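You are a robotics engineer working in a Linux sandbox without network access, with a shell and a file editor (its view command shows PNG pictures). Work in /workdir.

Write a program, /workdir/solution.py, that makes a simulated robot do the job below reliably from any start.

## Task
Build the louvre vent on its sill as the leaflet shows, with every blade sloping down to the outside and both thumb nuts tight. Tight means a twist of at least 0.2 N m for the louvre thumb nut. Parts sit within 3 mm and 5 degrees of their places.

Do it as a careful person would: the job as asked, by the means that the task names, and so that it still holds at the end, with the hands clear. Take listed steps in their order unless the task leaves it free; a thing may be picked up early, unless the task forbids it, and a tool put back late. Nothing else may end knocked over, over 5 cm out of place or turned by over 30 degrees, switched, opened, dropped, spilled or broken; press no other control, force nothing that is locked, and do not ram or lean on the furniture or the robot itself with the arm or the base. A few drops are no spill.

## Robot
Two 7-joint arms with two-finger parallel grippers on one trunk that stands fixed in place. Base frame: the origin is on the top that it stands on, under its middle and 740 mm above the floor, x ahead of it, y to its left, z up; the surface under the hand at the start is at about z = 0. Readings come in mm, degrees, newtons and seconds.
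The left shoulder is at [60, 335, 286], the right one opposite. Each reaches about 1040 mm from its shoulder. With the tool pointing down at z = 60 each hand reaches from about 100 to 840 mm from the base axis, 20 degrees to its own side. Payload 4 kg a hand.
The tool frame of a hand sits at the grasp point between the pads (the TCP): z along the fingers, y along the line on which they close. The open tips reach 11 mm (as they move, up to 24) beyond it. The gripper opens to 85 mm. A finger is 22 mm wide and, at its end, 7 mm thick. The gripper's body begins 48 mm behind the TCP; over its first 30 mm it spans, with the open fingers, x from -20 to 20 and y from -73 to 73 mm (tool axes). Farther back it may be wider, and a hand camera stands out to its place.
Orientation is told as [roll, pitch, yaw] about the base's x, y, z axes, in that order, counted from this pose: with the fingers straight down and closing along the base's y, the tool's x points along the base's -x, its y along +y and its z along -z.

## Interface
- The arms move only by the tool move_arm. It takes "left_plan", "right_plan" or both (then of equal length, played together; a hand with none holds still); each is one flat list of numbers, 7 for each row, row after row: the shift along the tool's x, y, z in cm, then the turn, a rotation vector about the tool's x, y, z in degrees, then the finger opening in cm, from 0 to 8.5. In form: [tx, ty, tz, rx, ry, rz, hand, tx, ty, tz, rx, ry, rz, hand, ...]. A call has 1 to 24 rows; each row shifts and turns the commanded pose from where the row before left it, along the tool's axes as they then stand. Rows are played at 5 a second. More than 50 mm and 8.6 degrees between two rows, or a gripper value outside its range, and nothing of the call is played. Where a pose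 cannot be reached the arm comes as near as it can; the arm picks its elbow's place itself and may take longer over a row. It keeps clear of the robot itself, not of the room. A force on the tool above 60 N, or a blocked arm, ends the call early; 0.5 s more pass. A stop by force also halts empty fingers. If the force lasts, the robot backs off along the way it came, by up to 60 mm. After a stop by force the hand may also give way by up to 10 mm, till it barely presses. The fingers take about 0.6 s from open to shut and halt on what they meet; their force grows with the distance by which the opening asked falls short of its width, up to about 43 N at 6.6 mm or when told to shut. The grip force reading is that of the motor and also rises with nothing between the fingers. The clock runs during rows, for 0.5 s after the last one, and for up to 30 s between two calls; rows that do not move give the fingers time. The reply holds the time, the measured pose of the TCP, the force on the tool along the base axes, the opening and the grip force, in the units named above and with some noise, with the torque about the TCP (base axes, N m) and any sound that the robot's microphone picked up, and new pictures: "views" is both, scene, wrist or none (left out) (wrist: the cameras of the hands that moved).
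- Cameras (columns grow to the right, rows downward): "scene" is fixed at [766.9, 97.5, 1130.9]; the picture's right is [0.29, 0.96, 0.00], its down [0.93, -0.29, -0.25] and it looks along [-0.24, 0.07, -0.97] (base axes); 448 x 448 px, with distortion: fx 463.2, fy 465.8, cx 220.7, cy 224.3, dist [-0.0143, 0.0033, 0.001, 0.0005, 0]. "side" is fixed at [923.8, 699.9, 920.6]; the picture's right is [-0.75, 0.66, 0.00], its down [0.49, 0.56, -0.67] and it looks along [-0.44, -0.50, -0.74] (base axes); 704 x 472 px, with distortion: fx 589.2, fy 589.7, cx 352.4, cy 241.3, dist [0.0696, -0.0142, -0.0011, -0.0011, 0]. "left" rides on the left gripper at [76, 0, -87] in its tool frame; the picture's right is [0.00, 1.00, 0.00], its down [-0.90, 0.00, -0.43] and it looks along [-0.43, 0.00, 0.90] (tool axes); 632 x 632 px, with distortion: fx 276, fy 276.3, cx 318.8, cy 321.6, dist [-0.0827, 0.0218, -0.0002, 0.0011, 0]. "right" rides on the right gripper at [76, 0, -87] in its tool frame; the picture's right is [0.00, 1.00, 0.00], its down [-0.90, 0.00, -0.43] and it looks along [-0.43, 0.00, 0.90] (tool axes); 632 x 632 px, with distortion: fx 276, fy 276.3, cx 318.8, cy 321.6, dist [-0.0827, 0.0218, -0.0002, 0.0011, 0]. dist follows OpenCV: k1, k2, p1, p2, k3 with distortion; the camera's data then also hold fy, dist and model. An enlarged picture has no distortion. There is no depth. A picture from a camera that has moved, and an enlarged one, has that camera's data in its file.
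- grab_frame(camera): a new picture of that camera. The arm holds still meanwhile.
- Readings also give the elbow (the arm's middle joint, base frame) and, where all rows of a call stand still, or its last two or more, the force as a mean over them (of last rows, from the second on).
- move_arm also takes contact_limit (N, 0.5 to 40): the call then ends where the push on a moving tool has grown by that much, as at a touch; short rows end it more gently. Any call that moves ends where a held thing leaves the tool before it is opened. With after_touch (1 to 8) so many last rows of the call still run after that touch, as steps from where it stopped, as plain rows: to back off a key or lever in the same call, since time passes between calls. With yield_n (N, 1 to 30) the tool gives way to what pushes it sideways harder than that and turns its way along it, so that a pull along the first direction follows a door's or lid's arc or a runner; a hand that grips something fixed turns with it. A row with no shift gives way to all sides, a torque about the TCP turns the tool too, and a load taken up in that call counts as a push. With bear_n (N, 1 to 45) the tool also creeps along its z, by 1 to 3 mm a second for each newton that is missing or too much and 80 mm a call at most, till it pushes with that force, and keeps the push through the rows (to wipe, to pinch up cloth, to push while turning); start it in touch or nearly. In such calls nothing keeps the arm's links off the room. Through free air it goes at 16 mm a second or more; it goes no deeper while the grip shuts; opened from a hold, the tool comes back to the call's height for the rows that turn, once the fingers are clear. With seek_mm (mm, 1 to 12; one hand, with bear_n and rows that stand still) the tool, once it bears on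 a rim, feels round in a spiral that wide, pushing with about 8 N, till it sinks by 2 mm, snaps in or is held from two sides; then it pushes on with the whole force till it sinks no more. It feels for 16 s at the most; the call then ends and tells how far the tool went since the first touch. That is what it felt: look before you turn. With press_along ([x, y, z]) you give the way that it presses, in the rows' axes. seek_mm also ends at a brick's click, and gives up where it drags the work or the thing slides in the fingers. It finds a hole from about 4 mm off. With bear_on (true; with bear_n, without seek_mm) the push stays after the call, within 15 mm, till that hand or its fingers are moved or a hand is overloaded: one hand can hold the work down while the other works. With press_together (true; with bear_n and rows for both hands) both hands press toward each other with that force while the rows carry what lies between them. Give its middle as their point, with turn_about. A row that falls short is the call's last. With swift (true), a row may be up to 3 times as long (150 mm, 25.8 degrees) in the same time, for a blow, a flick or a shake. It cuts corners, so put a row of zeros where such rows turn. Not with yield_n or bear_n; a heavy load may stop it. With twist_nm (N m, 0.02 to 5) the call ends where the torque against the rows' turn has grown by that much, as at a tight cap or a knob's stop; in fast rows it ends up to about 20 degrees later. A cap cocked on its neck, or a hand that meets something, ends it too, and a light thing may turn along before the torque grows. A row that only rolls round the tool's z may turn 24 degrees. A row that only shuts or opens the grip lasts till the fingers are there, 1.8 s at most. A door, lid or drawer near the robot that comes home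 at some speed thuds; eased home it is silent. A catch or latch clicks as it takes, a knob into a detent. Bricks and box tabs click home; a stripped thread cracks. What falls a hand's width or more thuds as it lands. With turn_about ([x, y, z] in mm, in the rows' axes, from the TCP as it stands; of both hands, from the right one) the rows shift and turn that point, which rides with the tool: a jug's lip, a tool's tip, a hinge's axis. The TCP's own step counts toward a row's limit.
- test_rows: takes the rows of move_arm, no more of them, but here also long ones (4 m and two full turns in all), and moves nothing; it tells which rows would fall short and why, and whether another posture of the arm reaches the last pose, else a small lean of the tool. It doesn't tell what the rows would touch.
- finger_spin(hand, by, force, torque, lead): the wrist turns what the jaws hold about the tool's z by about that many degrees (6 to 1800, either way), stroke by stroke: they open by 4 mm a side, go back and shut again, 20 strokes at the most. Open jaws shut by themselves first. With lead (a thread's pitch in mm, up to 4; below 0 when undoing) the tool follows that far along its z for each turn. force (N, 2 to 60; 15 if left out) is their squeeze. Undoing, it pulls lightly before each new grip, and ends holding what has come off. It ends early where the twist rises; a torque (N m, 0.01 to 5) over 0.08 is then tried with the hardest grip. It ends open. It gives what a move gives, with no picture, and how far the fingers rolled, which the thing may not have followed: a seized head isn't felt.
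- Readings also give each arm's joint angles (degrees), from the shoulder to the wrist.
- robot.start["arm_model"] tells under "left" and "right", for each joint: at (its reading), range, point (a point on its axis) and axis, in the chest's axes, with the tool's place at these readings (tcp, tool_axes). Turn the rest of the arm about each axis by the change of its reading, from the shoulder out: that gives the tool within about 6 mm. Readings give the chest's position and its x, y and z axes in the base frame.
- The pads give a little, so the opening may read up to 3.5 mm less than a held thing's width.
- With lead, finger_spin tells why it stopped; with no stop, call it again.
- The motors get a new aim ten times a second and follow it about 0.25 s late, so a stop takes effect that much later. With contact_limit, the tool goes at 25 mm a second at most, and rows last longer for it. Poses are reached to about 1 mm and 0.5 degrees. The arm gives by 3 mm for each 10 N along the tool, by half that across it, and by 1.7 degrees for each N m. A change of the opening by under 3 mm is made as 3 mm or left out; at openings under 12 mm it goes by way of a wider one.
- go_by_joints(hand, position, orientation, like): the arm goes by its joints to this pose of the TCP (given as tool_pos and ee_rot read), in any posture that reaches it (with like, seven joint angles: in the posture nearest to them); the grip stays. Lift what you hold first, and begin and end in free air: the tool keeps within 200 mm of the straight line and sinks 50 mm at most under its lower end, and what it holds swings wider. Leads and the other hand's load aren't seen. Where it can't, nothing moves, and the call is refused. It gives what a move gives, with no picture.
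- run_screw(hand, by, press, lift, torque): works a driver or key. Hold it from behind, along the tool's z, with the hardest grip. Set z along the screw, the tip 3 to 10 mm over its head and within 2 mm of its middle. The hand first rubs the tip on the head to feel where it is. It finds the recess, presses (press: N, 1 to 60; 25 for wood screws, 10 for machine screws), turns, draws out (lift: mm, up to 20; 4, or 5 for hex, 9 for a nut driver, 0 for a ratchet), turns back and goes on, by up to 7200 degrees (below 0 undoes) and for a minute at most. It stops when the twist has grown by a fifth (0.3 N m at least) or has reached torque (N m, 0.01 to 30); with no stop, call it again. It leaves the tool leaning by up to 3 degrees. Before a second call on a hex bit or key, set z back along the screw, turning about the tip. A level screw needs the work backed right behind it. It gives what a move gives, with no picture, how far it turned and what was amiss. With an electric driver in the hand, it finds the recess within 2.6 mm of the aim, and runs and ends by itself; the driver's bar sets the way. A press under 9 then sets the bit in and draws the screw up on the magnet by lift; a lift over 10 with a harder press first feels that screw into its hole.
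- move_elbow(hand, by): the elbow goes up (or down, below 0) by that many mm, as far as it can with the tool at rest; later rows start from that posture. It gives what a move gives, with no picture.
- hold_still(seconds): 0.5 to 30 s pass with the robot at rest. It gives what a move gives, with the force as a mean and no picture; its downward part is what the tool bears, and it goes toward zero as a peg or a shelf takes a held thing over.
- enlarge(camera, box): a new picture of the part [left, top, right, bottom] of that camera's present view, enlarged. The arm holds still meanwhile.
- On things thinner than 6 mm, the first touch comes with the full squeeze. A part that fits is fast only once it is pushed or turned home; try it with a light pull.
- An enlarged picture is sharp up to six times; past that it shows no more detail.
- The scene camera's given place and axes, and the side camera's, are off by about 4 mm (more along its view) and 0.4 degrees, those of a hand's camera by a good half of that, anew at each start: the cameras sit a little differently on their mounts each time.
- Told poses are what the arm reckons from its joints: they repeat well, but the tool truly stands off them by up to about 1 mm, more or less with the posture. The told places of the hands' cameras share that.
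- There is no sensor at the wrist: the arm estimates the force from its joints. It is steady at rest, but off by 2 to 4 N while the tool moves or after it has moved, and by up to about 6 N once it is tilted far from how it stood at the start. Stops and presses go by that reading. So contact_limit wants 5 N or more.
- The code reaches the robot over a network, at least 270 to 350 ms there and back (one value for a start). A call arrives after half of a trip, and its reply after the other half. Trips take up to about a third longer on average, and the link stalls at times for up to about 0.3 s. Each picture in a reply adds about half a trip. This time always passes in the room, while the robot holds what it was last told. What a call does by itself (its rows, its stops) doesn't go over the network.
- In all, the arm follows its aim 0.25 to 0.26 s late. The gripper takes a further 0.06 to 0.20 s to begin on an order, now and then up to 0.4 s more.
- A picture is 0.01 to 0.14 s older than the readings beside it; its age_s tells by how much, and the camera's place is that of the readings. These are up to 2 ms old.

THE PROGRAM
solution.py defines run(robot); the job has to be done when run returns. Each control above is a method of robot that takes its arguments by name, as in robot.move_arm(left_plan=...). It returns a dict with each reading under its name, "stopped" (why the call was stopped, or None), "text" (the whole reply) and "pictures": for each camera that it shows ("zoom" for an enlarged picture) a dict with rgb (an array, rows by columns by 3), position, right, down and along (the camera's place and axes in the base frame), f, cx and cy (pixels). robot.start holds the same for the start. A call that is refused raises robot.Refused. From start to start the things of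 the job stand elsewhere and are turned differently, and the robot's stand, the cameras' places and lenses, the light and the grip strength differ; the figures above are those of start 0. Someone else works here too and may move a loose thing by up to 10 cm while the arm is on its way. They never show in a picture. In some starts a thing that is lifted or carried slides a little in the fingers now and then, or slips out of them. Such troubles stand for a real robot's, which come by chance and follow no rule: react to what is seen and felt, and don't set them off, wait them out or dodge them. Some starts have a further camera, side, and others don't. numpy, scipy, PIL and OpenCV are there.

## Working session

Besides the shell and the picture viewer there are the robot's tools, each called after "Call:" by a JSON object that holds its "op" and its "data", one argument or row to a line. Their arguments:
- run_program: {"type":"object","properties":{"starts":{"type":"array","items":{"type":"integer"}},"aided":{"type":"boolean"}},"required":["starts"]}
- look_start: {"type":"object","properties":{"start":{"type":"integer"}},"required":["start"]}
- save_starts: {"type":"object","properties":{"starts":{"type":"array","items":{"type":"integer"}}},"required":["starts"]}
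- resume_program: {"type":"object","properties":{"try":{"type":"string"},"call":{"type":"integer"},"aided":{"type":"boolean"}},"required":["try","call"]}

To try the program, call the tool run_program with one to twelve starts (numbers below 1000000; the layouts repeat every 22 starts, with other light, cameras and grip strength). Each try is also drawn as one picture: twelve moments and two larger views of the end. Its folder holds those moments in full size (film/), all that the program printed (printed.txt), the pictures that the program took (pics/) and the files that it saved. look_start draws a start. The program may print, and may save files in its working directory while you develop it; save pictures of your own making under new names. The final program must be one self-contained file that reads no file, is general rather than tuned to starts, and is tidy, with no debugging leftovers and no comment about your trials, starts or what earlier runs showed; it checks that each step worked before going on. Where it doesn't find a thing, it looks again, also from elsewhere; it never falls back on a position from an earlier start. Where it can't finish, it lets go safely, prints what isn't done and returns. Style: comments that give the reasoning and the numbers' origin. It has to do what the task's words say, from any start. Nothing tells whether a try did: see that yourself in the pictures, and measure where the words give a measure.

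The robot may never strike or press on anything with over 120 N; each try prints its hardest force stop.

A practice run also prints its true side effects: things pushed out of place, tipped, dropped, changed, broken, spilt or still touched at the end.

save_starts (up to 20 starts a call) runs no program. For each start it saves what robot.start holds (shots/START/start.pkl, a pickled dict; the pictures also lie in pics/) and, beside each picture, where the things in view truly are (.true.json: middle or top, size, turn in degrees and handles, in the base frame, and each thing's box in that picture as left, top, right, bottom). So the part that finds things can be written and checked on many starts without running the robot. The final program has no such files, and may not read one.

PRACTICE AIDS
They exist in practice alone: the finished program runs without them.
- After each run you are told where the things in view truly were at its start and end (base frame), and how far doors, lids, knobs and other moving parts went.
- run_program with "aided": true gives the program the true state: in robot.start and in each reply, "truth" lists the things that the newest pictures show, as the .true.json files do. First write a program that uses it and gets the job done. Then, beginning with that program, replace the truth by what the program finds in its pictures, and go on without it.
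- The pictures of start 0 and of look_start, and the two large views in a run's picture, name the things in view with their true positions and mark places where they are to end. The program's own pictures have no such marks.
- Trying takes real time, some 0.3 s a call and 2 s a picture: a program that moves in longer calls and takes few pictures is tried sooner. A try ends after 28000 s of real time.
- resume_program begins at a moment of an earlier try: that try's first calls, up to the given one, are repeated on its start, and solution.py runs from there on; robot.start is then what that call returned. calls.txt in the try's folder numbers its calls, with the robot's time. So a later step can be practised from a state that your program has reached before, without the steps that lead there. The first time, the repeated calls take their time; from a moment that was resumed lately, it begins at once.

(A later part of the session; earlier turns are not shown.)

```bash
cd /workdir && cat src/c_vision.py
```

```text
# -------------------------------------------------------------------------------------- vision

BINS = 8    # edge directions told apart in the search
VIEW = 1.4 * np.float32([(-1, -1), (1, -1), (1, 1), (-1, 1)])   # 54 degrees to each side: just more than a camera sees
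CAMERA_SLACK = (2.0, 2.0, 3.0, 0.3, 0.3, 0.3)   # how far a hand's camera may sit off its told pose


class Picture:
    """One picture with its camera.  Work is done on the logarithm of the colours, so that an
    edge or a hue counts the same in shade as in light."""

    def __init__(self, data, wood=None, fix=np.eye(4)):
        self.told = pose(data['position'], Rotation.from_matrix(
            np.array([data['right'], data['down'], data['along']]).T).as_matrix())
        self.focal = np.array([data['f'], data.get('fy', data['f'])])
        self.centre = np.array([data['cx'], data['cy']])
        self.dist = data.get('dist')
        self.rgb = np.asarray(data['rgb'], np.uint8)
        self.size = np.array(self.rgb.shape[1::-1])
        self.free = np.ones(self.rgb.shape[:2], np.uint8)   # 0 where the robot is in the way
        self.bias = np.eye(4)   # how far off this camera usually sees the sill
        self.cache = {}
        self.set_fix(fix)
        self.wood = self.table_colour(wood)

    def set_fix(self, fix):
        self.frame = self.told @ fix
        self.eye = self.frame[:3, 3]

    def project(self, points, frame=None):
        frame = self.frame if frame is None else frame
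        local = (points - frame[:3, 3]) @ frame[:3, :3]
        xy = np.clip(local[..., :2] / np.maximum(local[..., 2:], 1.0), -2, 2)
        if self.dist is not None:
            k1, k2, p1, p2, k3 = self.dist
            x, y = xy[..., 0], xy[..., 1]
            r = x * x + y * y
            grow = 1 + r * (k1 + r * (k2 + r * k3))
            xy = np.stack([x * grow + 2 * p1 * x * y + p2 * (r + 2 * x * x),
                           y * grow + p1 * (r + 2 * y * y) + 2 * p2 * x * y], -1)
        return xy * self.focal + self.centre

    def scale(self, point):
        """Pixels per mm at a point."""
        return self.focal[0] / max((point - self.eye) @ self.frame[:3, 2], 30.0)

    def sample(self, image, uv, smooth=True):
        maps = np.ascontiguousarray(uv, np.float32).reshape(-1, uv.shape[-2], 2)
        out = cv2.remap(image, maps, None, cv2.INTER_LINEAR if smooth else cv2.INTER_NEAREST,
                        borderMode=cv2.BORDER_REPLICATE if smooth else cv2.BORDER_CONSTANT)
        return out.reshape(uv.shape[:-1] + image.shape[2:])

    def shows(self, points):
        uv = self.project(points)
        return (self.sample(self.free, uv, False) > 0) & ((uv > 3) & (uv < self.size - 4)).all(-1)

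    def outline(self, corners):
        """The outline of a convex solid, less what lies behind the camera or beyond its view."""
        local = carry(inverse(self.frame), corners)
        ahead, behind = local[local[:, 2] > 5][:, None], local[local[:, 2] <= 5]
        cuts = ahead + (behind - ahead) * (ahead[..., 2:] - 5) / (ahead[..., 2:] - behind[:, 2:])
        local = np.r_[ahead[:, 0], cuts.reshape(-1, 3)]
        area, within = cv2.intersectConvexConvex(
            cv2.convexHull(np.float32(local[:, :2] / local[:, 2:])), VIEW) if len(local) else (0, None)
        if not area:
            return np.full((1, 1, 2), -99, np.int32)
        return cv2.convexHull(np.int32(self.project(carry(self.frame, 100 * np.c_[within[:, 0], np.ones(len(within))]))))

    def cover(self, corners):
        """Marks the outline of something that hides what lies behind it."""
        cv2.fillConvexPoly(self.free, self.outline(corners), 0)

    def smooth(self, blur, part=np.s_[:]):
        # The offset of 10 grey levels keeps the grain of black areas from counting as edges.
        return cv2.GaussianBlur(self.rgb[part].astype(np.float32), (0, 0), blur) + 10

    def log(self, blur, step=1):
        return np.log(self.smooth(blur)[::step, ::step])

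    def table_colour(self, known):
        """The table's colour, against which all others are told: the warmest third of what lies
        in front of the robot, or what matches the hue that this camera is known to give it."""
        if known is None:
            log = self.log(1.0)
            grid = np.stack(np.meshgrid(np.arange(60, 620, 6.0), np.arange(-350, 400, 6.0), [0.0]), -1).reshape(-1, 3)
            colours = self.sample(log, self.project(grid))[self.shows(grid)]
            colours = colours if len(colours) > 200 else log[::6, ::6].reshape(-1, 3)
            warmth = colours @ [2, -1, -1]
            return np.median(colours[warmth >= np.percentile(warmth, 65)], 0)
        colours = self.log(1.0, 6).reshape(-1, 3) - known
        alike = np.abs(colours - colours[:, 1:2]).max(1) < 0.08
        return known + (np.median(colours[alike, 1]) if alike.sum() > 300 else 0)

    def paint(self, colour, uv):
        """How much these pixels look like this colour, 0 to 1.  Against the table, the parts'
        red/green and blue/green ratios measure (logarithms): green -0.7, 0.1; holders -0.17, 0.4;
        blades -0.1, 0.2; brass 0, -0.4."""
        if colour not in self.cache:
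            d = self.log(1.0) - self.wood.astype(np.float32)
            light, red, blue = d[..., 1], d[..., 0] - d[..., 1], d[..., 2] - d[..., 1]
            plain = ramp(red, -0.45, -0.3)
            self.cache[colour] = np.uint8(255 * {
                'green': lambda: ramp(-red - 0.4 * blue, 0.1, 0.28),
                'black': lambda: plain * ramp(blue, 0.1, 0.24) * ramp(-light, 0.15, 0.55),
                'grey': lambda: plain * ramp(blue, 0.12, 0.26) * ramp(light, -1.1, -0.7),
                'cream': lambda: plain * ramp(blue - red, 0.08, 0.2) * ramp(-blue, -0.42, -0.32) * ramp(light, -0.6, 0.1),
                'brass': lambda: np.maximum(ramp(-blue, 0.08, 0.25), ramp(light, 0.45, 0.7)) * plain,
            }[colour]())
        return self.sample(self.cache[colour], uv) / np.float32(255)

    def evidence(self, tolerance):
        """For each edge direction, how surely (0 to 255) there is such an edge within this many
        pixels; and how many pixels make one cell of these maps."""
        step = max(1, round(tolerance / 1.4))
        spread = tolerance > 0.5
        if (step, spread) not in self.cache:
            log = self.log(max(0.8, 0.5 * step), step)
            gx, gy = cv2.Sobel(log, -1, 1, 0, scale=0.25), cv2.Sobel(log, -1, 0, 1, scale=0.25)
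            xx, xy, yy = (gx * gx).mean(2), (gx * gy).mean(2), (gy * gy).mean(2)
            maps = []
            for a in np.arange(BINS) * np.pi / BINS:
                c, s = np.float32(np.cos(a)), np.float32(np.sin(a))
                across = np.maximum(c * c * xx + 2 * c * s * xy + s * s * yy, 0)
                edge = np.maximum(np.sqrt(across) - 1.5 * np.sqrt(np.maximum(xx + yy - across, 0)) - 0.015, 0)
                edge = edge / (edge + 0.07)
                if spread:
                    cross = cv2.getStructuringElement(cv2.MORPH_CROSS, (3, 3))
                    edge = 0.7 * cv2.dilate(edge, cross) + 0.3 * cv2.blur(edge, (3, 3))
                maps.append(np.uint8(255 * edge))
            self.cache[step, spread] = np.array(maps)
        return self.cache[step, spread], step


def edge_samples(picture, shape, T, others=(), most=None):
    """The shape's visible edge samples: points, pixels, normals in the picture (pointing out of
    the shape where they are outline), whether they are outline, and how much each counts."""
    index, outline = shape.edges_seen(T, picture.eye, others)
    points = carry(T, shape.points[index])
    uv = picture.project(points)
    along = picture.project(points + 0.2 * shape.tangents[index] @ T[:3, :3].T) - uv
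    normals = along[:, ::-1] * [1, -1] / np.maximum(np.linalg.norm(along, axis=1, keepdims=True), 1e-9)
    out = picture.project(points + 0.2 * shape.faces[index].sum(1) @ T[:3, :3].T) - uv
    normals[(normals * out).sum(1) < 0] *= -1
    weights = shape.length[index] * np.where(shape.rim[index], 1.5, np.where(outline, 1.0, 0.6))
    # The edges across a long part are short, but they alone tell where it is lengthwise.
    spread = (normals.T * weights) @ normals / max(weights.sum(), 1e-9) + 0.01 * np.eye(2)
    weights *= np.sqrt((normals @ np.linalg.inv(spread) * normals).sum(1))
    if most and len(index) > most:
        keep = np.searchsorted(np.cumsum(weights) / weights.sum(), (np.arange(most) + 0.5) / most)
        return points[keep], uv[keep], normals[keep], outline[keep], np.ones(most)
    return points, uv, normals, outline, weights


def match(picture, shape, T, shifts, tolerance, others=()):
    """How well the shape fits the picture, 0 to 1, for each of these shifts (n, 3) of its pose.

    Edges count most; its colour has to fill the outline and to end there.  What is hidden or
    outside the picture counts as a poor match, so that a clear view wins over a doubtful one."""
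    points, uv, normals, outline, weights = edge_samples(picture, shape, T, others, 160)
    if len(points) < 12:
        return np.zeros(len(shifts))
    scale = picture.scale(points.mean(0))
    maps, step = picture.evidence(tolerance * scale)

    def shifted(points, uv):
        rates = np.stack([picture.project(points + e) - uv for e in np.eye(3)], 1)
        return (uv[:, None] + shifts @ rates).astype(np.float32)

    def mean(values, uv, weights, unknown):
        seen = picture.sample(picture.free, uv, False)
        return weights @ np.where(seen, values, unknown) / max(weights.sum(), 1e-9)

    at = shifted(points, uv)
    bins = np.round(np.arctan2(normals[:, 1], normals[:, 0]) * BINS / np.pi).astype(int) % BINS
    cell = np.clip(np.rint(at / step).astype(np.int32), 0, np.array(maps.shape[:0:-1]) - 1)
    edges = mean(maps[bins[:, None], cell[..., 1], cell[..., 0]] / 255, at, weights, 0.3)
    body = carry(T, shape.inside)
    body = body[~blocked(body, picture.eye, others)]
    fill = beyond = 0.5
    if len(body):
        within = shifted(body, picture.project(body))
        fill = mean(picture.paint(shape.colour, within), within, np.ones(len(body)), 0.4)
    if outline.any():
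        past = at[outline] + (normals[outline] * (2 + 2 * tolerance * scale))[:, None].astype(np.float32)
        beyond = mean(picture.paint(shape.colour, past), past, np.ones(len(past)), 0.5)
    return edges * (0.35 + 0.65 * fill) * (1 - 0.3 * beyond)


def search(pictures, shape, T, axis, turns, plane, reach, step, others=()):
    """The best match among turns about an axis through the shape's middle and shifts of up to
    reach along the two directions of a plane.  Gives the score and the pose."""
    steps = np.arange(-round(reach / step), round(reach / step) + 1) * step
    shifts = np.array(list(itertools.product(steps, steps))) @ np.array(plane)
    middle = pose(carry(T, shape.middle))
    best = (-1.0, T)
    for degrees in turns:
        turned = middle @ turn(axis, degrees) @ inverse(middle) @ T
        scores = np.mean([match(p, shape, turned, shifts, 0.7 * step, others) for p in pictures], 0)
        if scores.max() > best[0]:
            best = (float(scores.max()), pose(shifts[scores.argmax()]) @ turned)
    return best


def home_in(pictures, shape, T, axis, plane, reach, swing, others=(), finest=0.6):
    """search in ever finer steps, from a pose that is right within reach and swing."""
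    middle = carry(T, shape.middle)
    finest = max(finest, 0.7 / max(p.scale(middle) for p in pictures))
    arm = np.linalg.norm(np.cross(carry(T, shape.corners) - middle, axis), axis=1).max()
    step = max(reach / 6, finest)
    while True:
        degrees = np.degrees(1.6 * step / arm)
        n = int(np.ceil(swing / degrees))
        turns = np.arange(-n, n + 1) * swing / max(n, 1)
        score, T = search(pictures, shape, T, axis, turns, plane, reach, step, others)
        if step <= finest:
            return score, T
        reach, swing, step = 1.5 * step, min(swing, 1.2 * degrees), max(step / 2.5, finest)


def proposals(pictures, shape, rest, middle, reach, count):
    """Poses on the table, within reach of middle, where the shape's colour fills its outline.

    The pictures are laid out on level planes, where moving the shape only shifts its points."""
    cell = 4.0 if shape.radius < 100 else 7.0
    pad = int(shape.radius / cell) + 6
    n = int(reach / cell)
    steps = np.arange(-n - pad, n + pad + 1) * cell
    grid = np.stack(np.meshgrid(middle[0] + steps, middle[1] + steps, indexing='ij'), -1)
    rest = pose(-carry(rest, shape.middle) * [1, 1, 0]) @ rest
    inside, corners = carry(rest, shape.inside), carry(rest, shape.corners)
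    (x0, y0, _), (x1, y1, top) = corners.min(0) - 9, corners.max(0) + [9, 9, 0]
    around = [(x, y, top) for s in np.linspace(0, 1, 5) for x, y in (
        (x0 + s * (x1 - x0), y0), (x0 + s * (x1 - x0), y1), (x0, y0 + s * (y1 - y0)), (x1, y0 + s * (y1 - y0)))]
    around, against = (carry(rest, shape.stripes[1]), 1.0) if shape.stripes else (around, 0.7)
    points = np.r_[inside, around]
    weights = np.r_[np.full(len(inside), 1 / len(inside)), np.full(len(around), -against / len(around))]
    rise = max(8.0, top / 8)
    levels = np.round(points[:, 2] / rise).astype(int)
    planes = {}
    for level in set(levels):
        at = np.dstack([grid, np.full(grid.shape[:2], level * rise)])
        total, views = 0.02, 0.1
        for picture in pictures:
            uv = picture.project(at)
            # Steep views count most: in them things hide least of each other.
            seen = picture.sample(picture.free, uv, False) * unit(picture.eye - at)[..., 2] ** 4
            total, views = total + seen * picture.paint(shape.colour, uv), views + seen
        planes[level] = cv2.blur((total / views).astype(np.float32), (2, 2))
    yaws = np.arange(0, 360, 30 if shape.radius < 40 else 15 if shape.radius < 100 else 6)
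    scores = np.zeros((len(yaws), 2 * n + 1, 2 * n + 1), np.float32)
    for score, yaw in zip(scores, yaws):
        cells = np.round(carry(turn(Z, yaw), points)[:, :2] / cell).astype(int).clip(-pad, pad) + pad
        for (i, j), level, weight in zip(cells, levels, weights):
            score += np.float32(weight) * planes[level][i:i + 2 * n + 1, j:j + 2 * n + 1]
    best = scores.max(0)
    peaks = np.argwhere((best >= ndimage.maximum_filter(best, 7)) & (best > 0.06))
    peaks = sorted(peaks, key=lambda p: -best[tuple(p)])[:count]
    return [shift(*grid[i + pad, j + pad]) @ turn(Z, yaws[scores[:, i, j].argmax()]) @ rest for i, j in peaks]


def in_sight(picture, shape, T, others=()):
    """The share of the shape that the picture would show."""
    body = carry(T, shape.inside)
    return np.mean(picture.shows(body) & ~blocked(body, picture.eye, others))


def best_views(pictures, shape, T, others=(), most=3):
    """The pictures that show most of the shape, largest and from above."""
    middle = carry(T, shape.middle)
    worth = [in_sight(p, shape, T, others) ** 2 * np.sqrt(min(p.scale(middle), 2)) * unit(p.eye - middle)[2]
< truncated lines 271-342 >
...       return np.maximum(said, 0.2 * picture.sample(self.hides, uv, False) - 0.3) * picture.sample(self.open, uv, False)

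    def rate(self, shape, axes, middles, tolerance):
        """How well the shape accounts for the picture in each of many poses, right within tolerance mm."""
        picture, tolerance = self.picture, tolerance * self.picture.scale(middles.mean(0))
        eyes = (picture.eye - middles)[:, None] @ axes + shape.middle

        def placed(points):
            return (points - shape.middle) @ axes.swapaxes(1, 2) + middles[:, None]

        # The fill counts by the area that it covers, so it is best where it covers all there is.
        points, normals = shape.skin
        blurred = cv2.GaussianBlur(self.colour, (0, 0), 0.5 * tolerance)
        colour = picture.sample(blurred, picture.project(placed(points)), False)
        fill = 4 * (np.maximum((unit(eyes - points) * normals).sum(-1), 0) * colour).mean(1)
        some = np.nonzero(shape.sharp)[0]
        some = some[np.linspace(0, len(some) - 1, 64).astype(int)]
        shown = (((eyes - shape.points[some])[:, :, None] * shape.faces[some]).sum(-1) > 0).any(-1)
        edges = self.edges(placed(shape.points[some]), shape.tangents[some] @ axes.swapaxes(1, 2), tolerance)
        return 0.5 * fill + 2 * (edges * shown).mean(1)

    def segments(self):
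        """The longest straight edges that nothing known accounts for, as rays (n, 2, 3) to their ends."""
        picture = self.picture
        grey = np.uint8(np.clip(110 * (picture.log(0.6).mean(2) - 3.2), 0, 255))
        found = cv2.createLineSegmentDetector().detect(grey)[0]
        ends = np.zeros((1, 2, 2), np.float32) if found is None else found.reshape(-1, 2, 2)
        new = picture.sample(self.open, np.linspace(ends[:, 0], ends[:, 1], 12, axis=1), False).mean(1)
        ends = ends[np.argsort(-np.linalg.norm(ends[:, 1] - ends[:, 0], axis=1) * ramp(new, 0.3, 0.6))[:100]]
        xy = cv2.undistortPoints(((ends - picture.centre) / picture.focal).reshape(-1, 1, 2), np.eye(3),
                                 np.array(picture.dist if picture.dist is not None else np.zeros(5), float))
        return np.c_[xy[:, 0], np.ones(len(xy))].reshape(-1, 2, 3) @ picture.frame[:3, :3].T


def straight_edges(clues, middle, reach, longest, count):
    """Straight edges in space, (n, 2, 3), that no known thing accounts for.  Any two segments from
    two pictures give one; those are kept that all pictures bear out best."""
    lines = []
    for (eye, rays), (other, others) in itertools.permutations([(c.picture.eye, c.segments()) for c in clues], 2):
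        normals = np.cross(others[:, 0], others[:, 1])
        depths = ((other - eye) @ normals.T) / (rays @ normals.T + 1e-12)
        ends = (eye + depths[..., None] * rays[:, :, None]).swapaxes(1, 2)
        # The second segment has to show the same stretch of the line, or nearly.
        stretch = (unit(others[:, 0]) * unit(others[:, 1])).sum(1)
        lines.append(ends[(unit(ends.mean(2) - other) * unit(others.mean(1))).sum(-1) > stretch])
    lines = np.concatenate(lines)
    lengths = np.linalg.norm(lines[:, 1] - lines[:, 0], axis=1)
    within = (np.abs(lines[..., 2] - 110) < 114) & (np.linalg.norm(lines[..., :2] - middle[:2], axis=-1) < reach)
    lines = lines[within.all(1) & (lengths > longest / 8) & (lengths < 1.1 * longest)][:30000]
    if not len(lines):
        return lines
    points, run = np.linspace(lines[:, 0], lines[:, 1], 12, axis=1), lines[:, 1] - lines[:, 0]
    said = sum(clue.edges(points, unit(run)[:, None], 1.4).mean(1) for clue in clues)
    return lines[np.argsort(-said * np.linalg.norm(run, axis=1) ** 0.5)[:count]]


def patches(clues, middle, reach, count):
    """The places, on the table or above it, where the pictures agree on colour that nothing known
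    accounts for; the plainest first."""
    steps = np.arange(-reach, reach, 7.0)
    grid = np.stack(np.meshgrid(middle[0] + steps, middle[1] + steps, np.arange(3, CEILING + 20, 9), indexing='ij'), -1)
    votes = np.zeros(grid.shape[:3], np.float32)
    for clue in clues:
        for k in range(grid.shape[2]):
            votes[..., k] += clue.picture.sample(clue.colour, clue.picture.project(grid[:, :, k]), False)
    votes = ndimage.gaussian_filter(votes, 0.7) - grid[..., 2] / 1000
    peaks = np.argwhere((votes >= ndimage.maximum_filter(votes, 11)) & (votes > 0.3))
    return [grid[tuple(p)] for p in sorted(peaks, key=lambda p: -votes[tuple(p)])[:count]]


def detect_askew(pictures, kind, middle, reach, things, random):
    """As detect, for a part that may lie anyhow and on other things.  Poses are drawn that put an
    edge of it on a straight edge, or its body on a patch of its colour; then they are bred: the
    best are kept and varied, ever more finely."""
    shape = SHAPES[kind]
    if len(pictures) < 2:
        return []
    clues = [Clues(picture, shape.colour, things) for picture in pictures]
    size = np.ptp(shape.corners, axis=0) / 2
    arms = np.sqrt((size ** 2).sum() - size ** 2)   # how far it reaches out from each of its axes
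    axes, middles = [], []
    for line in straight_edges(clues, middle, reach, 2 * size.max(), 40) if kind != 'nut' else ():
        k = random.choice(np.nonzero(shape.sharp)[0], 300)
        run = unit(line[1] - line[0]) * random.choice((-1, 1), (300, 1))
        # A half turn about the line midway between two directions takes the one to the other.
        turns = Rotation.from_rotvec(run * random.uniform(0, 2 * np.pi, (300, 1))) * Rotation.from_rotvec(
            np.pi * unit(run + shape.tangents[k] + 1e-9))
        axes.append(turns.as_matrix())
        middles.append(line.mean(0) - turns.apply(shape.points[k] - shape.middle))
    for place in patches(clues, middle, reach, 4):
        turns = Rotation.random(1000, random)
        axes.append(turns.as_matrix())
        middles.append(place + turns.apply(random.uniform(-0.7, 0.7, (1000, 3)) * size))
    if not axes:
        return []
    axes, middles = np.concatenate(axes), np.concatenate(middles)
    quarters = Rotation.create_group('O')
    quarters = quarters[np.argsort(quarters.magnitude())]
    for tolerance in np.repeat([4.5, 3, 2, 1.3], 6):
        sunk = np.maximum((axes[:, 2] @ (shape.middle - shape.corners).T).max(1) - middles[:, 2], 0)
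        scores = np.concatenate([sum(clue.rate(shape, axes[k:k + 1200], middles[k:k + 1200], tolerance) for clue in clues)
                                 for k in range(0, len(axes), 1200)]) - sunk / 10
        # Up to six families are kept, each of poses with much the same ends.
        order, families = np.argsort(-scores), []
        while len(order) and len(families) < 6:
            reaches = np.abs(axes[order] * size).sum(2)
            unlike = np.c_[middles[order] - middles[order[0]], reaches - reaches[0]]
            kin = np.linalg.norm(unlike, axis=1) < 0.4 * shape.radius
            families.append(order[kin][:8])
            order = order[~kin]
        best = np.concatenate(families)
        parents = np.r_[best, random.choice(best, 1100)]
        change = random.normal(0, 1, (len(parents), 6)) * (random.random((len(parents), 6)) < 0.5)
        change *= tolerance * np.exp(random.normal(-0.2, 0.8, (len(parents), 1)))
        # A part looks much the same after a quarter or half turn, so some are turned that far.
        flips = quarters[random.integers(24, size=len(parents)) * (random.random(len(parents)) < 0.15)]
        turns = (flips * Rotation.from_rotvec(change[:, 3:] / arms)).as_matrix()
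        change[:len(best)], turns[:len(best)] = 0, np.eye(3)
        winners = [pose(middles[family[0]], axes[family[0]]) @ pose(-shape.middle) for family in families]
        middles = middles[parents] + (axes[parents] @ (change[:, :3] * np.sqrt(size / size.min()))[..., None])[..., 0]
        axes = axes[parents] @ turns
    found = []
    for T in winners:
        others = in_the_way(things, shape, T, pictures)
        T = refine(pictures, shape, T, np.r_[3, 3, 3, np.degrees(3 / arms)], 3, others)[0]
        if can_rest(shape, T, things):
            found.append(home_in(pictures, shape, T, Z, (X, Y), 1, 0, others))
    return sorted(found, key=lambda f: -f[0])


def can_rest(shape, T, things):
    """Whether a part in this pose would touch the table or a known thing, and reach into neither."""
    body, edges = carry(T, shape.inside), carry(T, shape.points)
    buried = [(body @ planes[:, :3].T + planes[:, 3]).max(1) < -0.5 for thing in things for planes in thing.solids()]
    gap = hand_clearance(T[None], shape.boxes, np.concatenate([t.boxes() for t in things]))[0]
    return edges[:, 2].min() > -2.5 and np.any(buried, 0).mean() < 0.07 and gap < 6


def find_leaflet(pictures):
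    """The leaflet's pose, by the layout of its print: the outline alone is too often hidden.
    Gives it as detect does; the score is the factor by which it beats the best pose elsewhere."""
    x, up = np.meshgrid(np.arange(-200, 201, 12.5), np.arange(10, 300, 17.0))
    ink = np.clip(sum(share * ramp(x, a - 6, a + 6) * ramp(-x, -b - 6, -b + 6) * ramp(up, c - 6, c + 6)
                      * ramp(-up, -d - 6, -d + 6) for a, b, c, d, share in PRINT), 0, 1)
    ink -= ndimage.gaussian_filter(ink, 1.8)
    points = carry(LEAN_BACK, np.dstack([x, 0 * x, up]))
    cell, pad = 7.0, 42
    grid = np.stack(np.meshgrid(np.arange(-350 - pad * cell, 950 + pad * cell, cell),
                                np.arange(-750 - pad * cell, 750 + pad * cell, cell), indexing='ij'), -1)
    n, m = grid.shape[0] - 2 * pad, grid.shape[1] - 2 * pad
    planes = np.zeros((len(points),) + grid.shape[:2], np.float32)
    for picture in pictures:
        grey = picture.log(1.5)[..., 1].copy()
        for plane, row in zip(planes, points):
            at = np.dstack([grid, np.full(grid.shape[:2], row[0, 2])])
            light = picture.sample(grey, picture.project(at))
            plane += picture.shows(at) * np.tanh(3 * (cv2.GaussianBlur(light, (0, 0), 3.5) - light))
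    yaws = np.arange(0, 360, 3)
    scores = np.zeros((len(yaws), n, m), np.float32)
    for score, yaw in zip(scores, yaws):
        cells = np.round(carry(turn(Z, yaw), points)[..., :2] / cell).astype(int) + pad
        for row, k in zip(*np.nonzero(np.abs(ink) > 0.12)):
            i, j = cells[row, k]
            score += np.float32(ink[row, k]) * planes[row, i:i + n, j:j + m]
    k, i, j = np.unravel_index(scores.argmax(), scores.shape)
    best = scores.max()
    scores[:, max(i - 6, 0):i + 7, max(j - 6, 0):j + 7] = 0
    T = shift(*grid[i + pad, j + pad]) @ turn(Z, yaws[k])
    return [(best / scores.max(), refine(pictures, SHAPES['leaflet'], T, (8, 8, 0, 0, 0, 3), 14)[0])]


def overlap(kind_a, A, kind_b, B):
    a, b = move_boxes(A, SHAPES[kind_a].boxes), move_boxes(B, SHAPES[kind_b].boxes)
    return box_gaps(np.repeat(a, len(b), 0), np.tile(b, (len(a), 1))).min() < (8 if kind_a == kind_b == 'blade' else -5)


def edges_across(picture, uv, normals, span, width):
    """The edges within span pixels along each normal: their offsets and strengths, (n, k) each."""
    step = max(0.5, span / 14)
    t = np.arange(-16, 17) * step
    sideways = np.linspace(-width, width, 5)[:, None, None, None] * (normals[:, None, ::-1] * [1, -1])
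    at = uv[:, None] + t[:, None] * normals[:, None] + sideways
    (left, top), (right, bottom) = np.maximum([at.min((0, 1, 2)) - 4, at.max((0, 1, 2)) + 5], 0).astype(int)
    profile = picture.sample(picture.smooth(max(0.6, 0.8 * step), np.s_[top:bottom, left:right]), at - (left, top)).mean(0)
    slope = np.linalg.norm(profile[:, 2:] - profile[:, :-2], axis=-1)
    before, here, after = slope[:, :-2], slope[:, 1:-1], slope[:, 2:]
    peak = (here > before) & (here >= after)
    offsets = t[2:-2] + step * np.where(peak, (before - after) / np.minimum(2 * (before + after - 2 * here), -1e-6), 0)
    contrast = np.maximum(here / np.linalg.norm(profile[:, 2:-2], axis=-1) - 0.012, 0)
    return offsets, peak * contrast / (contrast + 0.08)


def refine(pictures, shape, T, slack, span, others=(), frame=None, calibrate=False):
    """Least-squares fit of the shape's edges to the pictures, from a pose that is right within
    span mm.  slack: how far the pose may be off (0: not at all) along and about the axes of frame,
    else its own through its middle.  With calibrate, the camera's seat on the hand is fitted too.

    Gives the pose and the share of the visible edges that was found on it."""
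    first, pivot = T, pose(shape.middle) if frame is None else inverse(T) @ frame
    prior = np.r_[np.maximum(slack, 1e-4), CAMERA_SLACK if calibrate else np.full(6, 1e-4)]
    share = 0.0
    for blur in span * 0.5 ** np.arange(1, max(2.5, np.log2(span / 0.12))):
        lines = []
        for picture in pictures:
            points, uv, normals, _, worth = edge_samples(picture, shape, T, others)
            keep = picture.shows(points) if len(points) else []
            if np.sum(keep) < 5:
                continue
            points, uv, normals, worth = points[keep], uv[keep], normals[keep], worth[keep]
            scale = picture.scale(points.mean(0))
            sigma = max(blur * scale, 0.5)
            offsets, strengths = edges_across(picture, uv, normals, 3 * sigma, min(0.4 * shape.length.mean() * scale, 8))
            # How each point's place across its edge changes with the pose and with the camera's seat.
            pull = np.stack([((picture.project(points + 0.1 * e) - uv) * normals).sum(1) for e in np.eye(3)], 1) * 10
            rates = [sign * np.c_[pull @ F[:3, :3], np.radians(np.cross(points - F[:3, 3], pull)) @ F[:3, :3]]
                     for sign, F in ((1, T @ pivot), (-1, picture.frame))]
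            # A picture's errors are not independent: it counts as 35 points at the most.
            worth *= min(len(points), 35) / worth.sum()
            lines.append((np.hstack(rates), offsets, strengths, np.full(len(points), sigma), worth))
        if not lines:
            return T, 0.0
        rates, offsets, strengths, sigma, worth = (np.concatenate(a) for a in zip(*lines))
        fix = inverse(pictures[0].told) @ pictures[0].frame
        gone = np.r_[apart(first @ pivot, T @ pivot), apart(np.eye(4), fix) * calibrate]
        change = np.zeros(12)
        for _ in range(6):
            near = strengths * np.exp(-0.5 * ((offsets - (rates @ change)[:, None]) / sigma[:, None]) ** 2)
            total = near.sum(1)
            weights = worth * total / (total + 0.15) / sigma ** 2
            change = np.linalg.solve((rates.T * weights) @ rates + np.diag(prior ** -2.0),
                                     (rates.T * weights) @ ((near * offsets).sum(1) / (total + 1e-9)) - gone / prior ** 2)
        share = float(worth @ (total > 0.1) / worth.sum())
        T = T @ pivot @ twist(change[:6]) @ inverse(pivot)
        if calibrate:
            for picture in pictures:
                picture.set_fix(fix @ twist(change[6:]))
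    return T, share
```

```bash
cd /workdir && cat t14.py | head -40; cat mk.py; cat src/z_dev.py; sed -n 60,150p src/e_plan.py; sed -n 268,300p src/c_vision.py
```

```text
import sys
from data import *; import sol; from sol import *
class F: pass
def job_of(path):
    f=F(); return restore(f,pickle.load(open(path,'rb')))
def ways_of(job):
    step=STEPS[len(job.fitted)]
    return step,[Way([job.sill.pose@T for T in w.poses],w.merit) for w in ways_to(*step)]
if __name__=='__main__':
    job=job_of('runs/019_start201/state_378.pkl')
    step,ways=ways_of(job)
    part,pl,f=job.choose(step[0],ways)
    print(pl.pick,pl.place)
    a=pl.arm; a.q=pl.pick; a.gap=4.4; a.load=held_boxes(part.shape,pl.grasp); job.remove(part)
    o=job.other_arm(a); o.q=best_posture(o,[PARKED[o.side]],POLE)[0]
    qs=route(a,pl.place,np.r_[job.obstacles(),o.boxes()],job.random,job.floor)
    for q in qs: print(q, a.chain.forward(q[None])[0][0][:3,3])
    for q in np.linspace(pl.pick,qs[0],9): T=a.chain.forward(q[None])[0][0]; print(T[:3,3],lean_of(T))
# usage: mk.py [LAST] [state.pkl]  -> solution.py (development build)
import sys,glob,base64,pickle
s=''.join(open(f).read() for f in sorted(glob.glob('/workdir/src/*.py')))
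open('/workdir/sol.py','w').write(s)
import os
s=s.replace('DROPS = 0','DROPS = '+os.environ.get('DROPS','0'))
if len(sys.argv)>1: s=s.replace('LAST = 99',f'LAST = {sys.argv[1]}')
if len(sys.argv)>2:
    b=open(sys.argv[2],'rb').read(); print('resume at call',pickle.loads(b)['n'])
    s=s.replace('STATE = None',f'STATE = {base64.b64encode(b)!r}')
open('/workdir/solution.py','w').write(s)
# ---- development only
import pickle, time, traceback
np.set_printoptions(precision=2, suppress=True, linewidth=200)
def note(*what):
    if what[0] == 'STAGE':
        return save(what[1])
    if what[0] == 'STOP':
        return print('TRACE ' + traceback.format_exc()[-900:])
    print('   ', *[round(float(w), 2) if isinstance(w, (float, np.floating)) else w for w in what], flush=True)

class Logged:
    def __init__(s, robot):
        s.r, s.start, s.n, s.Refused = robot, robot.start, 0, robot.Refused
    def __getattr__(s, name):
        if name.startswith('_'): raise AttributeError(name)
        def call(**kw):
            try: o = getattr(s.r, name)(**kw)
            except s.Refused as e:
                print('REFUSED', name, str(e)[:60], {k: np.round(v).tolist() for k, v in kw.items() if k in ('like', 'position')}); raise
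            s.n += 1
            h = kw.get('hand') or kw.get('camera') or ('left' if 'left_plan' in kw else 'right')
            extra = {k: v for k, v in kw.items() if k not in ('hand', 'camera', 'left_plan', 'right_plan', 'position', 'orientation', 'like', 'box', 'press_along')}
            if name == 'go_by_joints': extra['dq'] = round(np.abs(np.array(kw['like']) - o[h + '_joint angles']).max())
            if name in ('grab_frame', 'enlarge'): print(f'#{s.n} {name} {h}')
            else:
                more = o['text'].split('chest axes')[-1].split('\n')[1:] + [l for l in o['text'].split('\n') if 'sound' in l]
                print(f"#{s.n} {o['time_s']:.0f}s {name} {h}", extra, o[h + '_tool_pos'], o[h + '_ee_rot'], 'F', o[h + '_ft_force'], 'M', o[h + '_moment'], 'gap', o[h + '_finger_gap'], o[h + '_grip_force'], ' | '.join(l[:110] for l in more), flush=True)
            return o
        return call

def debug(pictures, kind, T, others=()):
    for k, picture in enumerate(pictures):
        im = picture.rgb[..., ::-1].astype(np.uint8).copy()
        for u, v in edge_samples(picture, SHAPES[kind], T, others)[1]:
            if abs(u) < 2000 and abs(v) < 2000: cv2.circle(im, (int(round(u)), int(round(v))), 1, (0, 0, 255), -1)
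        cv2.imwrite(f'fit_{ROBOT.n:03d}_{k}_{kind.split()[-1]}.jpg', im)

def save(job):
    robot = job.robot
    for a in job.arms: a.lens.rgb = a.lens.free = None; a.lens.cache = {}
    state = dict(n=robot.n, job={k: v for k, v in vars(job).items() if k not in ('robot', 'arms', 'things', 'loose', 'sill', 'missing', 'fitted', 'failed', 'hold')},
                 arms=[{**{k: v for k, v in vars(a).items() if k not in ('chain', 'lens', 'robot', 'reply')}, 'chain': vars(a.chain), 'lens': vars(a.lens)} for a in job.arms],
                 things=[(t.kind, t.pose, t in job.loose) for t in job.things], missing=[(t.kind, t.pose) for t in job.missing],
                 fitted=[job.things.index(t) for t in job.fitted])
    pickle.dump(state, open(f'state_{robot.n:03d}.pkl', 'wb'))
    print(f'=== fitted {len(job.fitted)} at call {robot.n}', flush=True)

def restore(robot, state):
    def make(cls, d):
        o = cls.__new__(cls); o.__dict__.update(d); return o
    job = make(Job, state['job']); job.robot = robot; robot.n = state['n']; job.failed = []; vars(job).setdefault('slots', []); vars(job).setdefault('tipped', False)
    job.arms = [make(Arm, {**a, 'chain': make(Chain, a['chain']), 'lens': make(Picture, a['lens']), 'robot': robot}) for a in state['arms']]
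    job.things = [Thing(k, T) for k, T, _ in state['things']]
    job.loose = [t for t, s in zip(job.things, state['things']) if s[2]]
    job.missing = [Thing(*m) for m in state['missing']]
    job.fitted = [job.things[k] for k in state['fitted']]
    job.sill = next(t for t in job.things if t.kind == 'sill')
    return job

STATE = None
LAST = 99
final_run, final_advance, final_withdraw = run, Job.advance, Job.withdraw

def advance(self):
    if len(self.fitted) >= LAST: raise KeyboardInterrupt
    final_advance(self)
Job.advance = advance

DROPS = 0
final_pick, final_survey = Job.pick, Job.survey

def let_fall(job, part, plan):
    arm, rnd, kind = plan.arm, job.dice, part.kind
    h = rnd.uniform(55, 110); arm.move(shift(z=h) @ arm.aim, contact_limit=GUARD)
    if kind == 'blade':
        T = shift(*rnd.uniform(-25, 25, 2)) @ pose(arm.aim[:3, 3]) @ turn(Z, rnd.uniform(-25, 25)) @ pose(-arm.aim[:3, 3]) @ arm.aim @ turn(X, rnd.uniform(-15, 15))
        options = [T]
    else:
        a = {'nut': 58, 'channel': 20, 'head': 12}.get(kind, 55)
        options = [arm.aim @ turn(Y, s * a) for s in rnd.permutation([1, -1])] + [arm.aim @ turn(X, 35 * s) for s in (1, -1)]
    boxes = np.r_[hand_boxes(plan.grasp.opening), arm.load]
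    for T in options:
        if hand_clearance(line_of([arm.aim, T], 10), boxes, np.r_[job.obstacles(), BASES]).min() > 5 and lean_of(T) < 70:
            arm.back.append(arm.aim); arm.move(T, contact_limit=GUARD); break
    part.pose = arm.tool @ inverse(plan.grasp.tool); job.missing.append(part); arm.let_go(plan.grasp.opening + 10)
    raise Slipped(f'DEV dropped the {kind} from {h:.0f} at {part.middle().round()}')

def pick(self, part, plan):
    final_pick(self, part, plan)
    if part.kind in getattr(self, 'victims', ()):
        self.victims.remove(part.kind); let_fall(self, part, plan)
Job.pick = pick

def survey(self):
    final_survey(self)
    if not DROPS: return
    self.dice = np.random.default_rng(int(abs(self.robot.start['left_tool_pos'][0]) * 10) + DROPS)
    for kind in ['nut', self.dice.choice(['grey holder', 'black holder']), self.dice.choice(['channel', 'channel', 'head'])]:
        kind = str(kind); self.victims = [kind]
        ways = [Way([self.sill.pose @ T for T in w.poses], w.merit) for w in ways_to(*next(s for s in STEPS if s[0] == kind))]
        options = [(t, next(self.plans(t, [t.pose], [way_down(t.pose)], True), None)) for t in self.loose if t.kind == kind]
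        options = [o for o in options if o[1]]
        if not options: continue
        part, plan = options[self.dice.integers(len(options))]; setback = False
        for k in range(8):
            note('STAGE', self)
            try:
                if k == 0: self.carry(part, plan, False)
                elif setback or part in self.missing: setback = False; self.regroup()
                elif lean_of(part.pose @ turn(X, 180)) < 3 and part.pose[2, 3] < 3 or kind == 'channel' and abs(part.pose[2, 2]) > 0.998:
                    print(f'DEV {kind} stands at {part.middle().round()}'); break
                else:
                    plan = self.relay(part, ways)
                    print(f'DEV {kind} lies {part.middle().round()} z-axis {part.pose[:3, 2].round(2)}; relay {plan and (round(plan.merit, 2), plan.grasp.width)}')
                    if not plan: break
                    self.carry(part, plan, False)
            except Trouble as trouble:
                print(f'setback: {trouble}'); setback = True
    self.victims = ['blade']
Job.survey = survey

def run(robot):
    import builtins
    t0 = time.time(); said = []
    def tee(*a, **k):
        if a and isinstance(a[0], str) and not a[0].startswith(('#', '   ', '===')): said.append(f'[{robot.n}] ' + a[0][:900 if a[0].startswith('TRACE') else 130])
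        builtins.print(*a, **k)
    globals()['print'] = tee
    robot = globals()['ROBOT'] = Logged(robot)
    try:
        if STATE:
            import base64
            job = restore(robot, pickle.loads(base64.b64decode(STATE))); job.carry_on(); job.withdraw()
        else:
            final_run(robot)
    except KeyboardInterrupt:
        pass
    except Exception:
        traceback.print_exc(); said.append(traceback.format_exc()[-600:])
    builtins.print(' ' * 2600)
    builtins.print('\n'.join(said), 'wall', round(time.time() - t0), 'cpu', round(time.process_time()), 'MB', __import__('resource').getrusage(0).ru_maxrss // 1024)
        grasps = [g for g in by_faces((0, -25, 25, -50, 50), (0, -15, 15, -30, 30))
                  if unit(carry(inverse(CAMERA), edge_marks(g)[0]))[2] > np.cos(np.radians(46))]
        grasps += by_edges((0, -25, 25), [0])
        spare = by_faces((0, -40, 40, -80, 80), range(-60, 61, 20)) + by_edges((-55, 55, -85, 85), (0, -25, 25))
    elif kind == 'channel':
        grasps = pinches(np.array([-3, 0, 145]), Y, 45, -Z, range(-30, 31, 15), 15)
        spare = pinches(np.array([0, 0, 135]), Y, 45, -Z, around, 5, 0.8)
        spare += pinches(80 * Z, Y, 45, -Z, [s * lean for s in (-1, 1) for lean in (60, 75, 90)], 5, 0.5)
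        spare += [g for s in (-1, 1) for z, leans in ((135, (30, 45, 60)), (80, (60, 75, 90)))
                  for g in pinches(np.array([0, 10 * s, z]), X, 32, -Z, -s * np.array(leans), 5, 0.6 if z > 80 else 0.5)]
    elif kind == 'head':
        def across(x, lean):
            # Leaning, the tips stay higher, so that their corners clear the table.
            merit = (1 - abs(x) / 100) * (1 - abs(lean) / 40)
            return pinches(x * X + 6 * Z, Y, 52, -Z, [lean], 3.5 - abs(lean) / 6.5, merit)

        # Held 20 mm off its middle toward the hand's camera, one of its holes is in that camera's view.
        grasps = [g for x in (-20, 20) for lean in (0, -15, 15) for g in across(x, lean) if g.tool[0, 0] * x > 0]
        spare = [g for x in (0, -45, 45) for lean in (0, -15, 15, -30, 30) for g in across(x, lean)]
    else:
        grasps = pinches(11 * Z, Y, 26.4, -Z, [0], 7)
        spare = pinches(11 * Z, Y, 26.4, -Z, around, 3, 0.8)
        spare += [g for aside in (-7, 7) for g in pinches(11 * Z, Y, 26.4, -Z, around, 1, 0.4, aside)]
    return [g for g in grasps + ([] if fitting else spare)
            if hand_clearance(g.tool[None], hand_boxes(g.width)[6:], SHAPES[kind].boxes, -np.inf)[0] > 3]


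def blade_seat(level, lean=45.0):
    """A blade with its lower edge in the holders' notch (at y -14, z 4), leaning to the inside."""
    return shift(0, -14, SILL_TOP + level * PITCH + 4) @ turn(X, lean) @ shift(z=2.25) @ turn(X, -2 * lean)


def seat_of(kind, side, level):
    """Where a part belongs, in the sill's frame."""
    if kind == 'blade':
        return blade_seat(level)
    if kind == 'channel':
        return shift(side * (POST_X - 4), 0, SILL_TOP) @ turn(Z, 90 + 90 * side)
    return shift(side * POST_X, 0, {'head': HEAD_FOOT, 'nut': NUT_FOOT}.get(kind, SILL_TOP + level * PITCH))


def ways_to(kind, side, level):
    """The ways by which a part may come to its place, in the sill's frame."""
    seat = seat_of(kind, side, level)
    over = shift(side * POST_X, 0, STUD_TOP + 4)
    if kind == 'blade':
        # Where the hand has no room to lean all the way, the blade tips onto its ledges as it is let go.
        return [Way([shift(z=40) @ blade_seat(level, lean) @ turn(Z, yaw), blade_seat(level, lean) @ turn(Z, yaw)], merit)
                for lean, merit in ((45, 1.0), (35, 0.75), (25, 0.5)) for yaw in (0, 180)]
    if kind == 'channel':
        return [Way([seat @ shift(-35, 0, 1.5), seat], 1.0)]
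    if kind == 'head':
        # It comes from the side, so that it does not hide the frame from the camera.
        return [Way([T @ turn(Z, yaw) for T in (shift(0, y, 10) @ over, over, seat)], 1.0)
                for yaw in (0, 180) for y in (-75, 75)]
    if kind == 'nut':
        on = shift(z=THREAD_START - NUT_FOOT) @ seat
        return [Way([T @ turn(Z, yaw) for T in (over, on, on @ turn(Z, -120))], 1.0) for yaw in range(0, 360, 30)]
    return [Way([over, seat], 1.0)]


def way_down(T):
    """The way by which a part is set down on the table."""
    return Way([shift(z=25) @ T, T], 1.0)


def lean_of(tool):
    return float(np.degrees(np.arccos(np.clip(-tool[2, 2], -1, 1))))


def held_boxes(shape, grasp):
    return move_boxes(inverse(grasp.tool), shape.boxes)


def lifted(tool, boxes):
    """The pose straight above, from which the hand and these boxes on it can travel.  Far from
    both shoulders the hand leans back up there, or the arm would be too short."""
    toward = SHOULDER * [1, np.sign(tool[1, 3]), 1] - tool[:3, 3]
    for lean in range(0, 31, 5):
        T = pose(tool[:3, 3], turn(unit(np.cross(Z, toward)), lean)[:3, :3] @ tool[:3, :3])
        T = shift(z=max(HIGH - hand_clearance(T[None], boxes, (), most=np.inf)[0], 10)) @ T
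        if np.linalg.norm(carry(T, -WRIST * Z) - toward - tool[:3, 3]) < WRIST_REACH:
            break
    return T


def way_in(shape, grasp, poses):
    """The tool's poses as it brings a part through these poses from the height of travel."""
    tools = [T @ grasp.tool for T in poses]
    return [lifted(tools[0], np.r_[hand_boxes(grasp.width), held_boxes(shape, grasp)])] + tools

    """The pictures that show most of the shape, largest and from above."""
    middle = carry(T, shape.middle)
    worth = [in_sight(p, shape, T, others) ** 2 * np.sqrt(min(p.scale(middle), 2)) * unit(p.eye - middle)[2]
             for p in pictures]
    return [pictures[k] for k in np.argsort(worth)[::-1][:most] if worth[k] > max(0.5 * max(worth), 0.1)]


def in_the_way(things, shape, T, pictures):
    """The solids of those things that may hide some of the shape in these pictures."""
    middle, solids = carry(T, shape.middle), []
    rays = np.concatenate([np.linspace(middle, middle + 400 * unit(p.eye - middle), 30) for p in pictures])
    for thing in things:
        if point_gaps(rays, thing.boxes()).min() < shape.radius + 15:
            solids += thing.solids()
    return solids


def detect(pictures, kind, middle, reach, count, rest=np.eye(4), things=()):
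    """Up to count (score, pose) of a kind of thing that rests on the table, the best first.
    things: what is known to be there; it hides what is behind it and takes up its room."""
    shape = SHAPES[kind]
    small = shape.radius < 100
    found = []
    for T in proposals(pictures, shape, rest, middle, reach, 2 * count + 6):
        centre = carry(T, shape.middle)
        if any(point_gaps(centre[None], thing.boxes()).min() < 1 for thing in things if thing.kind != 'rack'):
            continue
        views = best_views(pictures, shape, T, in_the_way(things, shape, T, pictures))
        if views:
            others = in_the_way(things, shape, T, views)
            swing = 0 if spins_freely(kind, T) else 180 if shape.radius < 40 else 12
            for flip in (0, 180) if kind == 'sill' else (0,):
                found.append(home_in(views, shape, T @ turn(Z, flip), Z, (X, Y), 12 if small else 30, swing, others, 1.0))
```

```bash
cd /workdir && sed -n 1,60p src/e_plan.py; sed -n 150,300p src/e_plan.py
```

```text
# ------------------------------------------------------------------------------ grasps and ways

HIGH = CEILING + 28     # hands and what they hold travel with their lowest point up here
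SHOULDER = np.array([60.0, 330, 286])
WRIST = 309.5           # from the TCP back to the wrist joint
WRIST_REACH = 685.0     # from the shoulder, with the elbow still bent by 40 degrees
STEEPEST = 62.0         # the most that the tool may lean from straight down

Grasp = collections.namedtuple('Grasp', 'tool width opening merit')     # tool: in the part's frame
Way = collections.namedtuple('Way', 'poses merit')                      # the part's poses; the last is its place
Plan = collections.namedtuple('Plan', 'merit arm start grasp way pick place')    # pick, place: postures


def pinches(point, closing, width, straight, leans, beyond, merit=1.0, aside=0.0, room=8.0):
    """Grasps round a point, both ways round, leant about the closing line from the straight
    approach, with the tips that far beyond the point and room to spare on either side."""
    grasps = []
    for lean, side in itertools.product(leans, (1, -1)):
        z = turn(closing, lean)[:3, :3] @ straight
        x = np.cross(closing, z)
        tool = pose(point + (beyond - tip_reach(width)) * z + aside * x, np.array([side * x, side * closing, z]).T)
        grasps.append(Grasp(tool, width, width + 2 * room, merit))
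    return grasps


def edge_on(grasp):
    """Whether this is a blade held by its faces, of which the hand's camera sees only one edge."""
    return grasp.width < 10


def edge_marks(grasp):
    """The places on that edge that tell how the blade sits, in the tool frame: the corner that is
    farthest to the camera's side, and a point next to the pads."""
    corners = carry(inverse(grasp.tool), [(x, 0, z) for x in (-101, 101) for z in (0, 45)])
    sight = corners - CAMERA[:3, 3]
    corner = corners[np.argmax(sight[:, 0] / sight[:, 2])]
    top = carry(inverse(grasp.tool), [(grasp.tool[0, 3] + 30 * np.sign(grasp.tool[0, 0]), 0, 45)])[0]
    return np.array([corner, top])


@functools.cache
def grasps_of(kind, fitting):
    """The ways to hold a part for fitting it, or else all: the others right a fallen part."""
    around, spare = range(0, 360, 15), []
    if kind.endswith('holder'):
        grasps = pinches(20 * Z, Y, 40, -Z, range(-90, 91, 5), 8)
        point = np.array([SHAPES[kind].middle[0], 0, 18])
        spare = pinches(point, Y, 40, -Z, around, 5, 0.8) + pinches(point + (0, 6, -5), X, 31, -Z, around, 4, 0.6)
    elif kind == 'blade':
        def by_faces(places, leans):
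            return [g for x in places for lean in leans
                    for g in pinches(x * X + 35 * Z, Y, 4.5, -Z, [lean], 10, (1 - abs(x) / 150) * (1 - abs(lean) / 150))]

        def by_edges(places, leans):
            # The tips stay a millimetre above a table on which it lies flat.
            return [g for x in places for lean in leans
                    for g in pinches(x * X + 22.5 * Z, Z, 45, -Y, [lean], 1.2, 0.4 - abs(x) / 400 - abs(lean) / 400, room=5)]

        # For fitting, a corner has to be in the camera's view, which reaches 49 degrees off its axis.
        grasps = [g for g in by_faces((0, -25, 25, -50, 50), (0, -15, 15, -30, 30))


def way_out(grasp, tool):
    """The open hand's poses as it leaves a part: a finger under the part is drawn out first."""
    clear = tool @ shift(z=-30) if abs(tool[2, 1]) > 0.2 else shift(z=30) @ tool
    return [tool, clear, lifted(clear, hand_boxes(grasp.opening))]


def room_for(grasp, tools, obstacles):
    """How freely the hand passes through these poses: 1 with room to spare, 0 where it would touch.
    The pads often have to come close to something; that must not hide how close the rest comes."""
    poses = line_of(tools, 14)
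    boxes = hand_boxes(grasp.opening)
    pads = np.r_[boxes[:2], hand_boxes(grasp.width)[:2]]
    if hand_clearance(poses, pads, ()).min() < 0.9:
        return 0.0
    close = hand_clearance(poses, pads, obstacles, -np.inf, 10).min()
    wide = hand_clearance(poses, boxes[2:], obstacles, 0, 22).min()
    return float(np.sqrt(ramp(close, 1, 8) * ramp(wide, 4, 22)))


def plans(arms, part, grasps, starts, ways, things, loose):
    """The choices of an arm, a start pose, a grasp and a way that bring a part to its place, best
    first.  Each check can only lower a choice's merit, so only the leading choice is checked on."""
    obstacles = np.concatenate([POLE] + [t.boxes() for t in things if t is not part])
    movable = np.concatenate([POLE] + [t.boxes() for t in loose if t is not part])
    ways = [way for way in ways if hand_clearance(line_of([shift(z=HIGH) @ way.poses[0]] + way.poses, 20),
                                                  part.shape.boxes, movable, -np.inf).min() > 4]

    @functools.cache
    def path(g, s=None, w=None):
        tools = way_in(part.shape, grasps[g], [starts[s]] if w is None else ways[w].poses)
        return tools if w is None else tools + way_out(grasps[g], tools[-1])[1:]

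    @functools.cache
    def room(g, **end):
        return room_for(grasps[g], path(g, **end), np.r_[obstacles, BASES])

    @functools.cache
    def posture(a, g, **end):
        other = PARKING[-arms[a].side]
        q, merit = best_posture(arms[a], path(g, **end), np.r_[obstacles, other])
        return q, merit * room_for(grasps[g], path(g, **end), other)

    choices = []
    for g, grasp in enumerate(grasps):
        leans = [[lean_of(T @ grasp.tool) for T in poses] for poses in (starts, [way.poses[-1] for way in ways])]
        for (s, first), (w, _) in itertools.product(*([(k, v) for k, v in enumerate(x) if v < STEEPEST] for x in leans)):
            choices += [(-grasp.merit * ways[w].merit * (1 - (first / 100) ** 2), 0, a, s, g, w) for a in range(len(arms))]
    heapq.heapify(choices)
    while choices:
        merit, checked, a, s, g, w = heapq.heappop(choices)
        if checked == -4:
            yield Plan(-merit, arms[a], starts[s], grasps[g], ways[w], posture(a, g, s=s)[0], posture(a, g, w=w)[0])
            continue
        # The end with fewer poses goes first: one check there tells about many choices.
        end = {'s': s} if (checked % 2 == 0) == (len(starts) <= len(ways)) else {'w': w}
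        factor = room(g, **end) if checked > -2 else np.sqrt(max(posture(a, g, **end)[1], 0))
        if factor > 0:
            heapq.heappush(choices, (merit * factor, checked - 1, a, s, g, w))


def viewpoints(target, far):
    """Tool poses whose camera has the target that far off, in the part of its picture that is free
    of the fingers."""
    poses = []
    for (lean, bearing), roll in itertools.product([(0, 0)] + [(28, b) for b in range(0, 360, 60)], range(0, 360, 45)):
        axes = turn(Z, bearing) @ turn(Y, lean) @ turn(Z, roll - bearing) @ pose(axes=DOWN)
        poses.append(pose(target) @ axes @ shift(z=-far) @ turn(Y, 8) @ pose(-CAMERA[:3, 3]))
    return np.array(poses)
```

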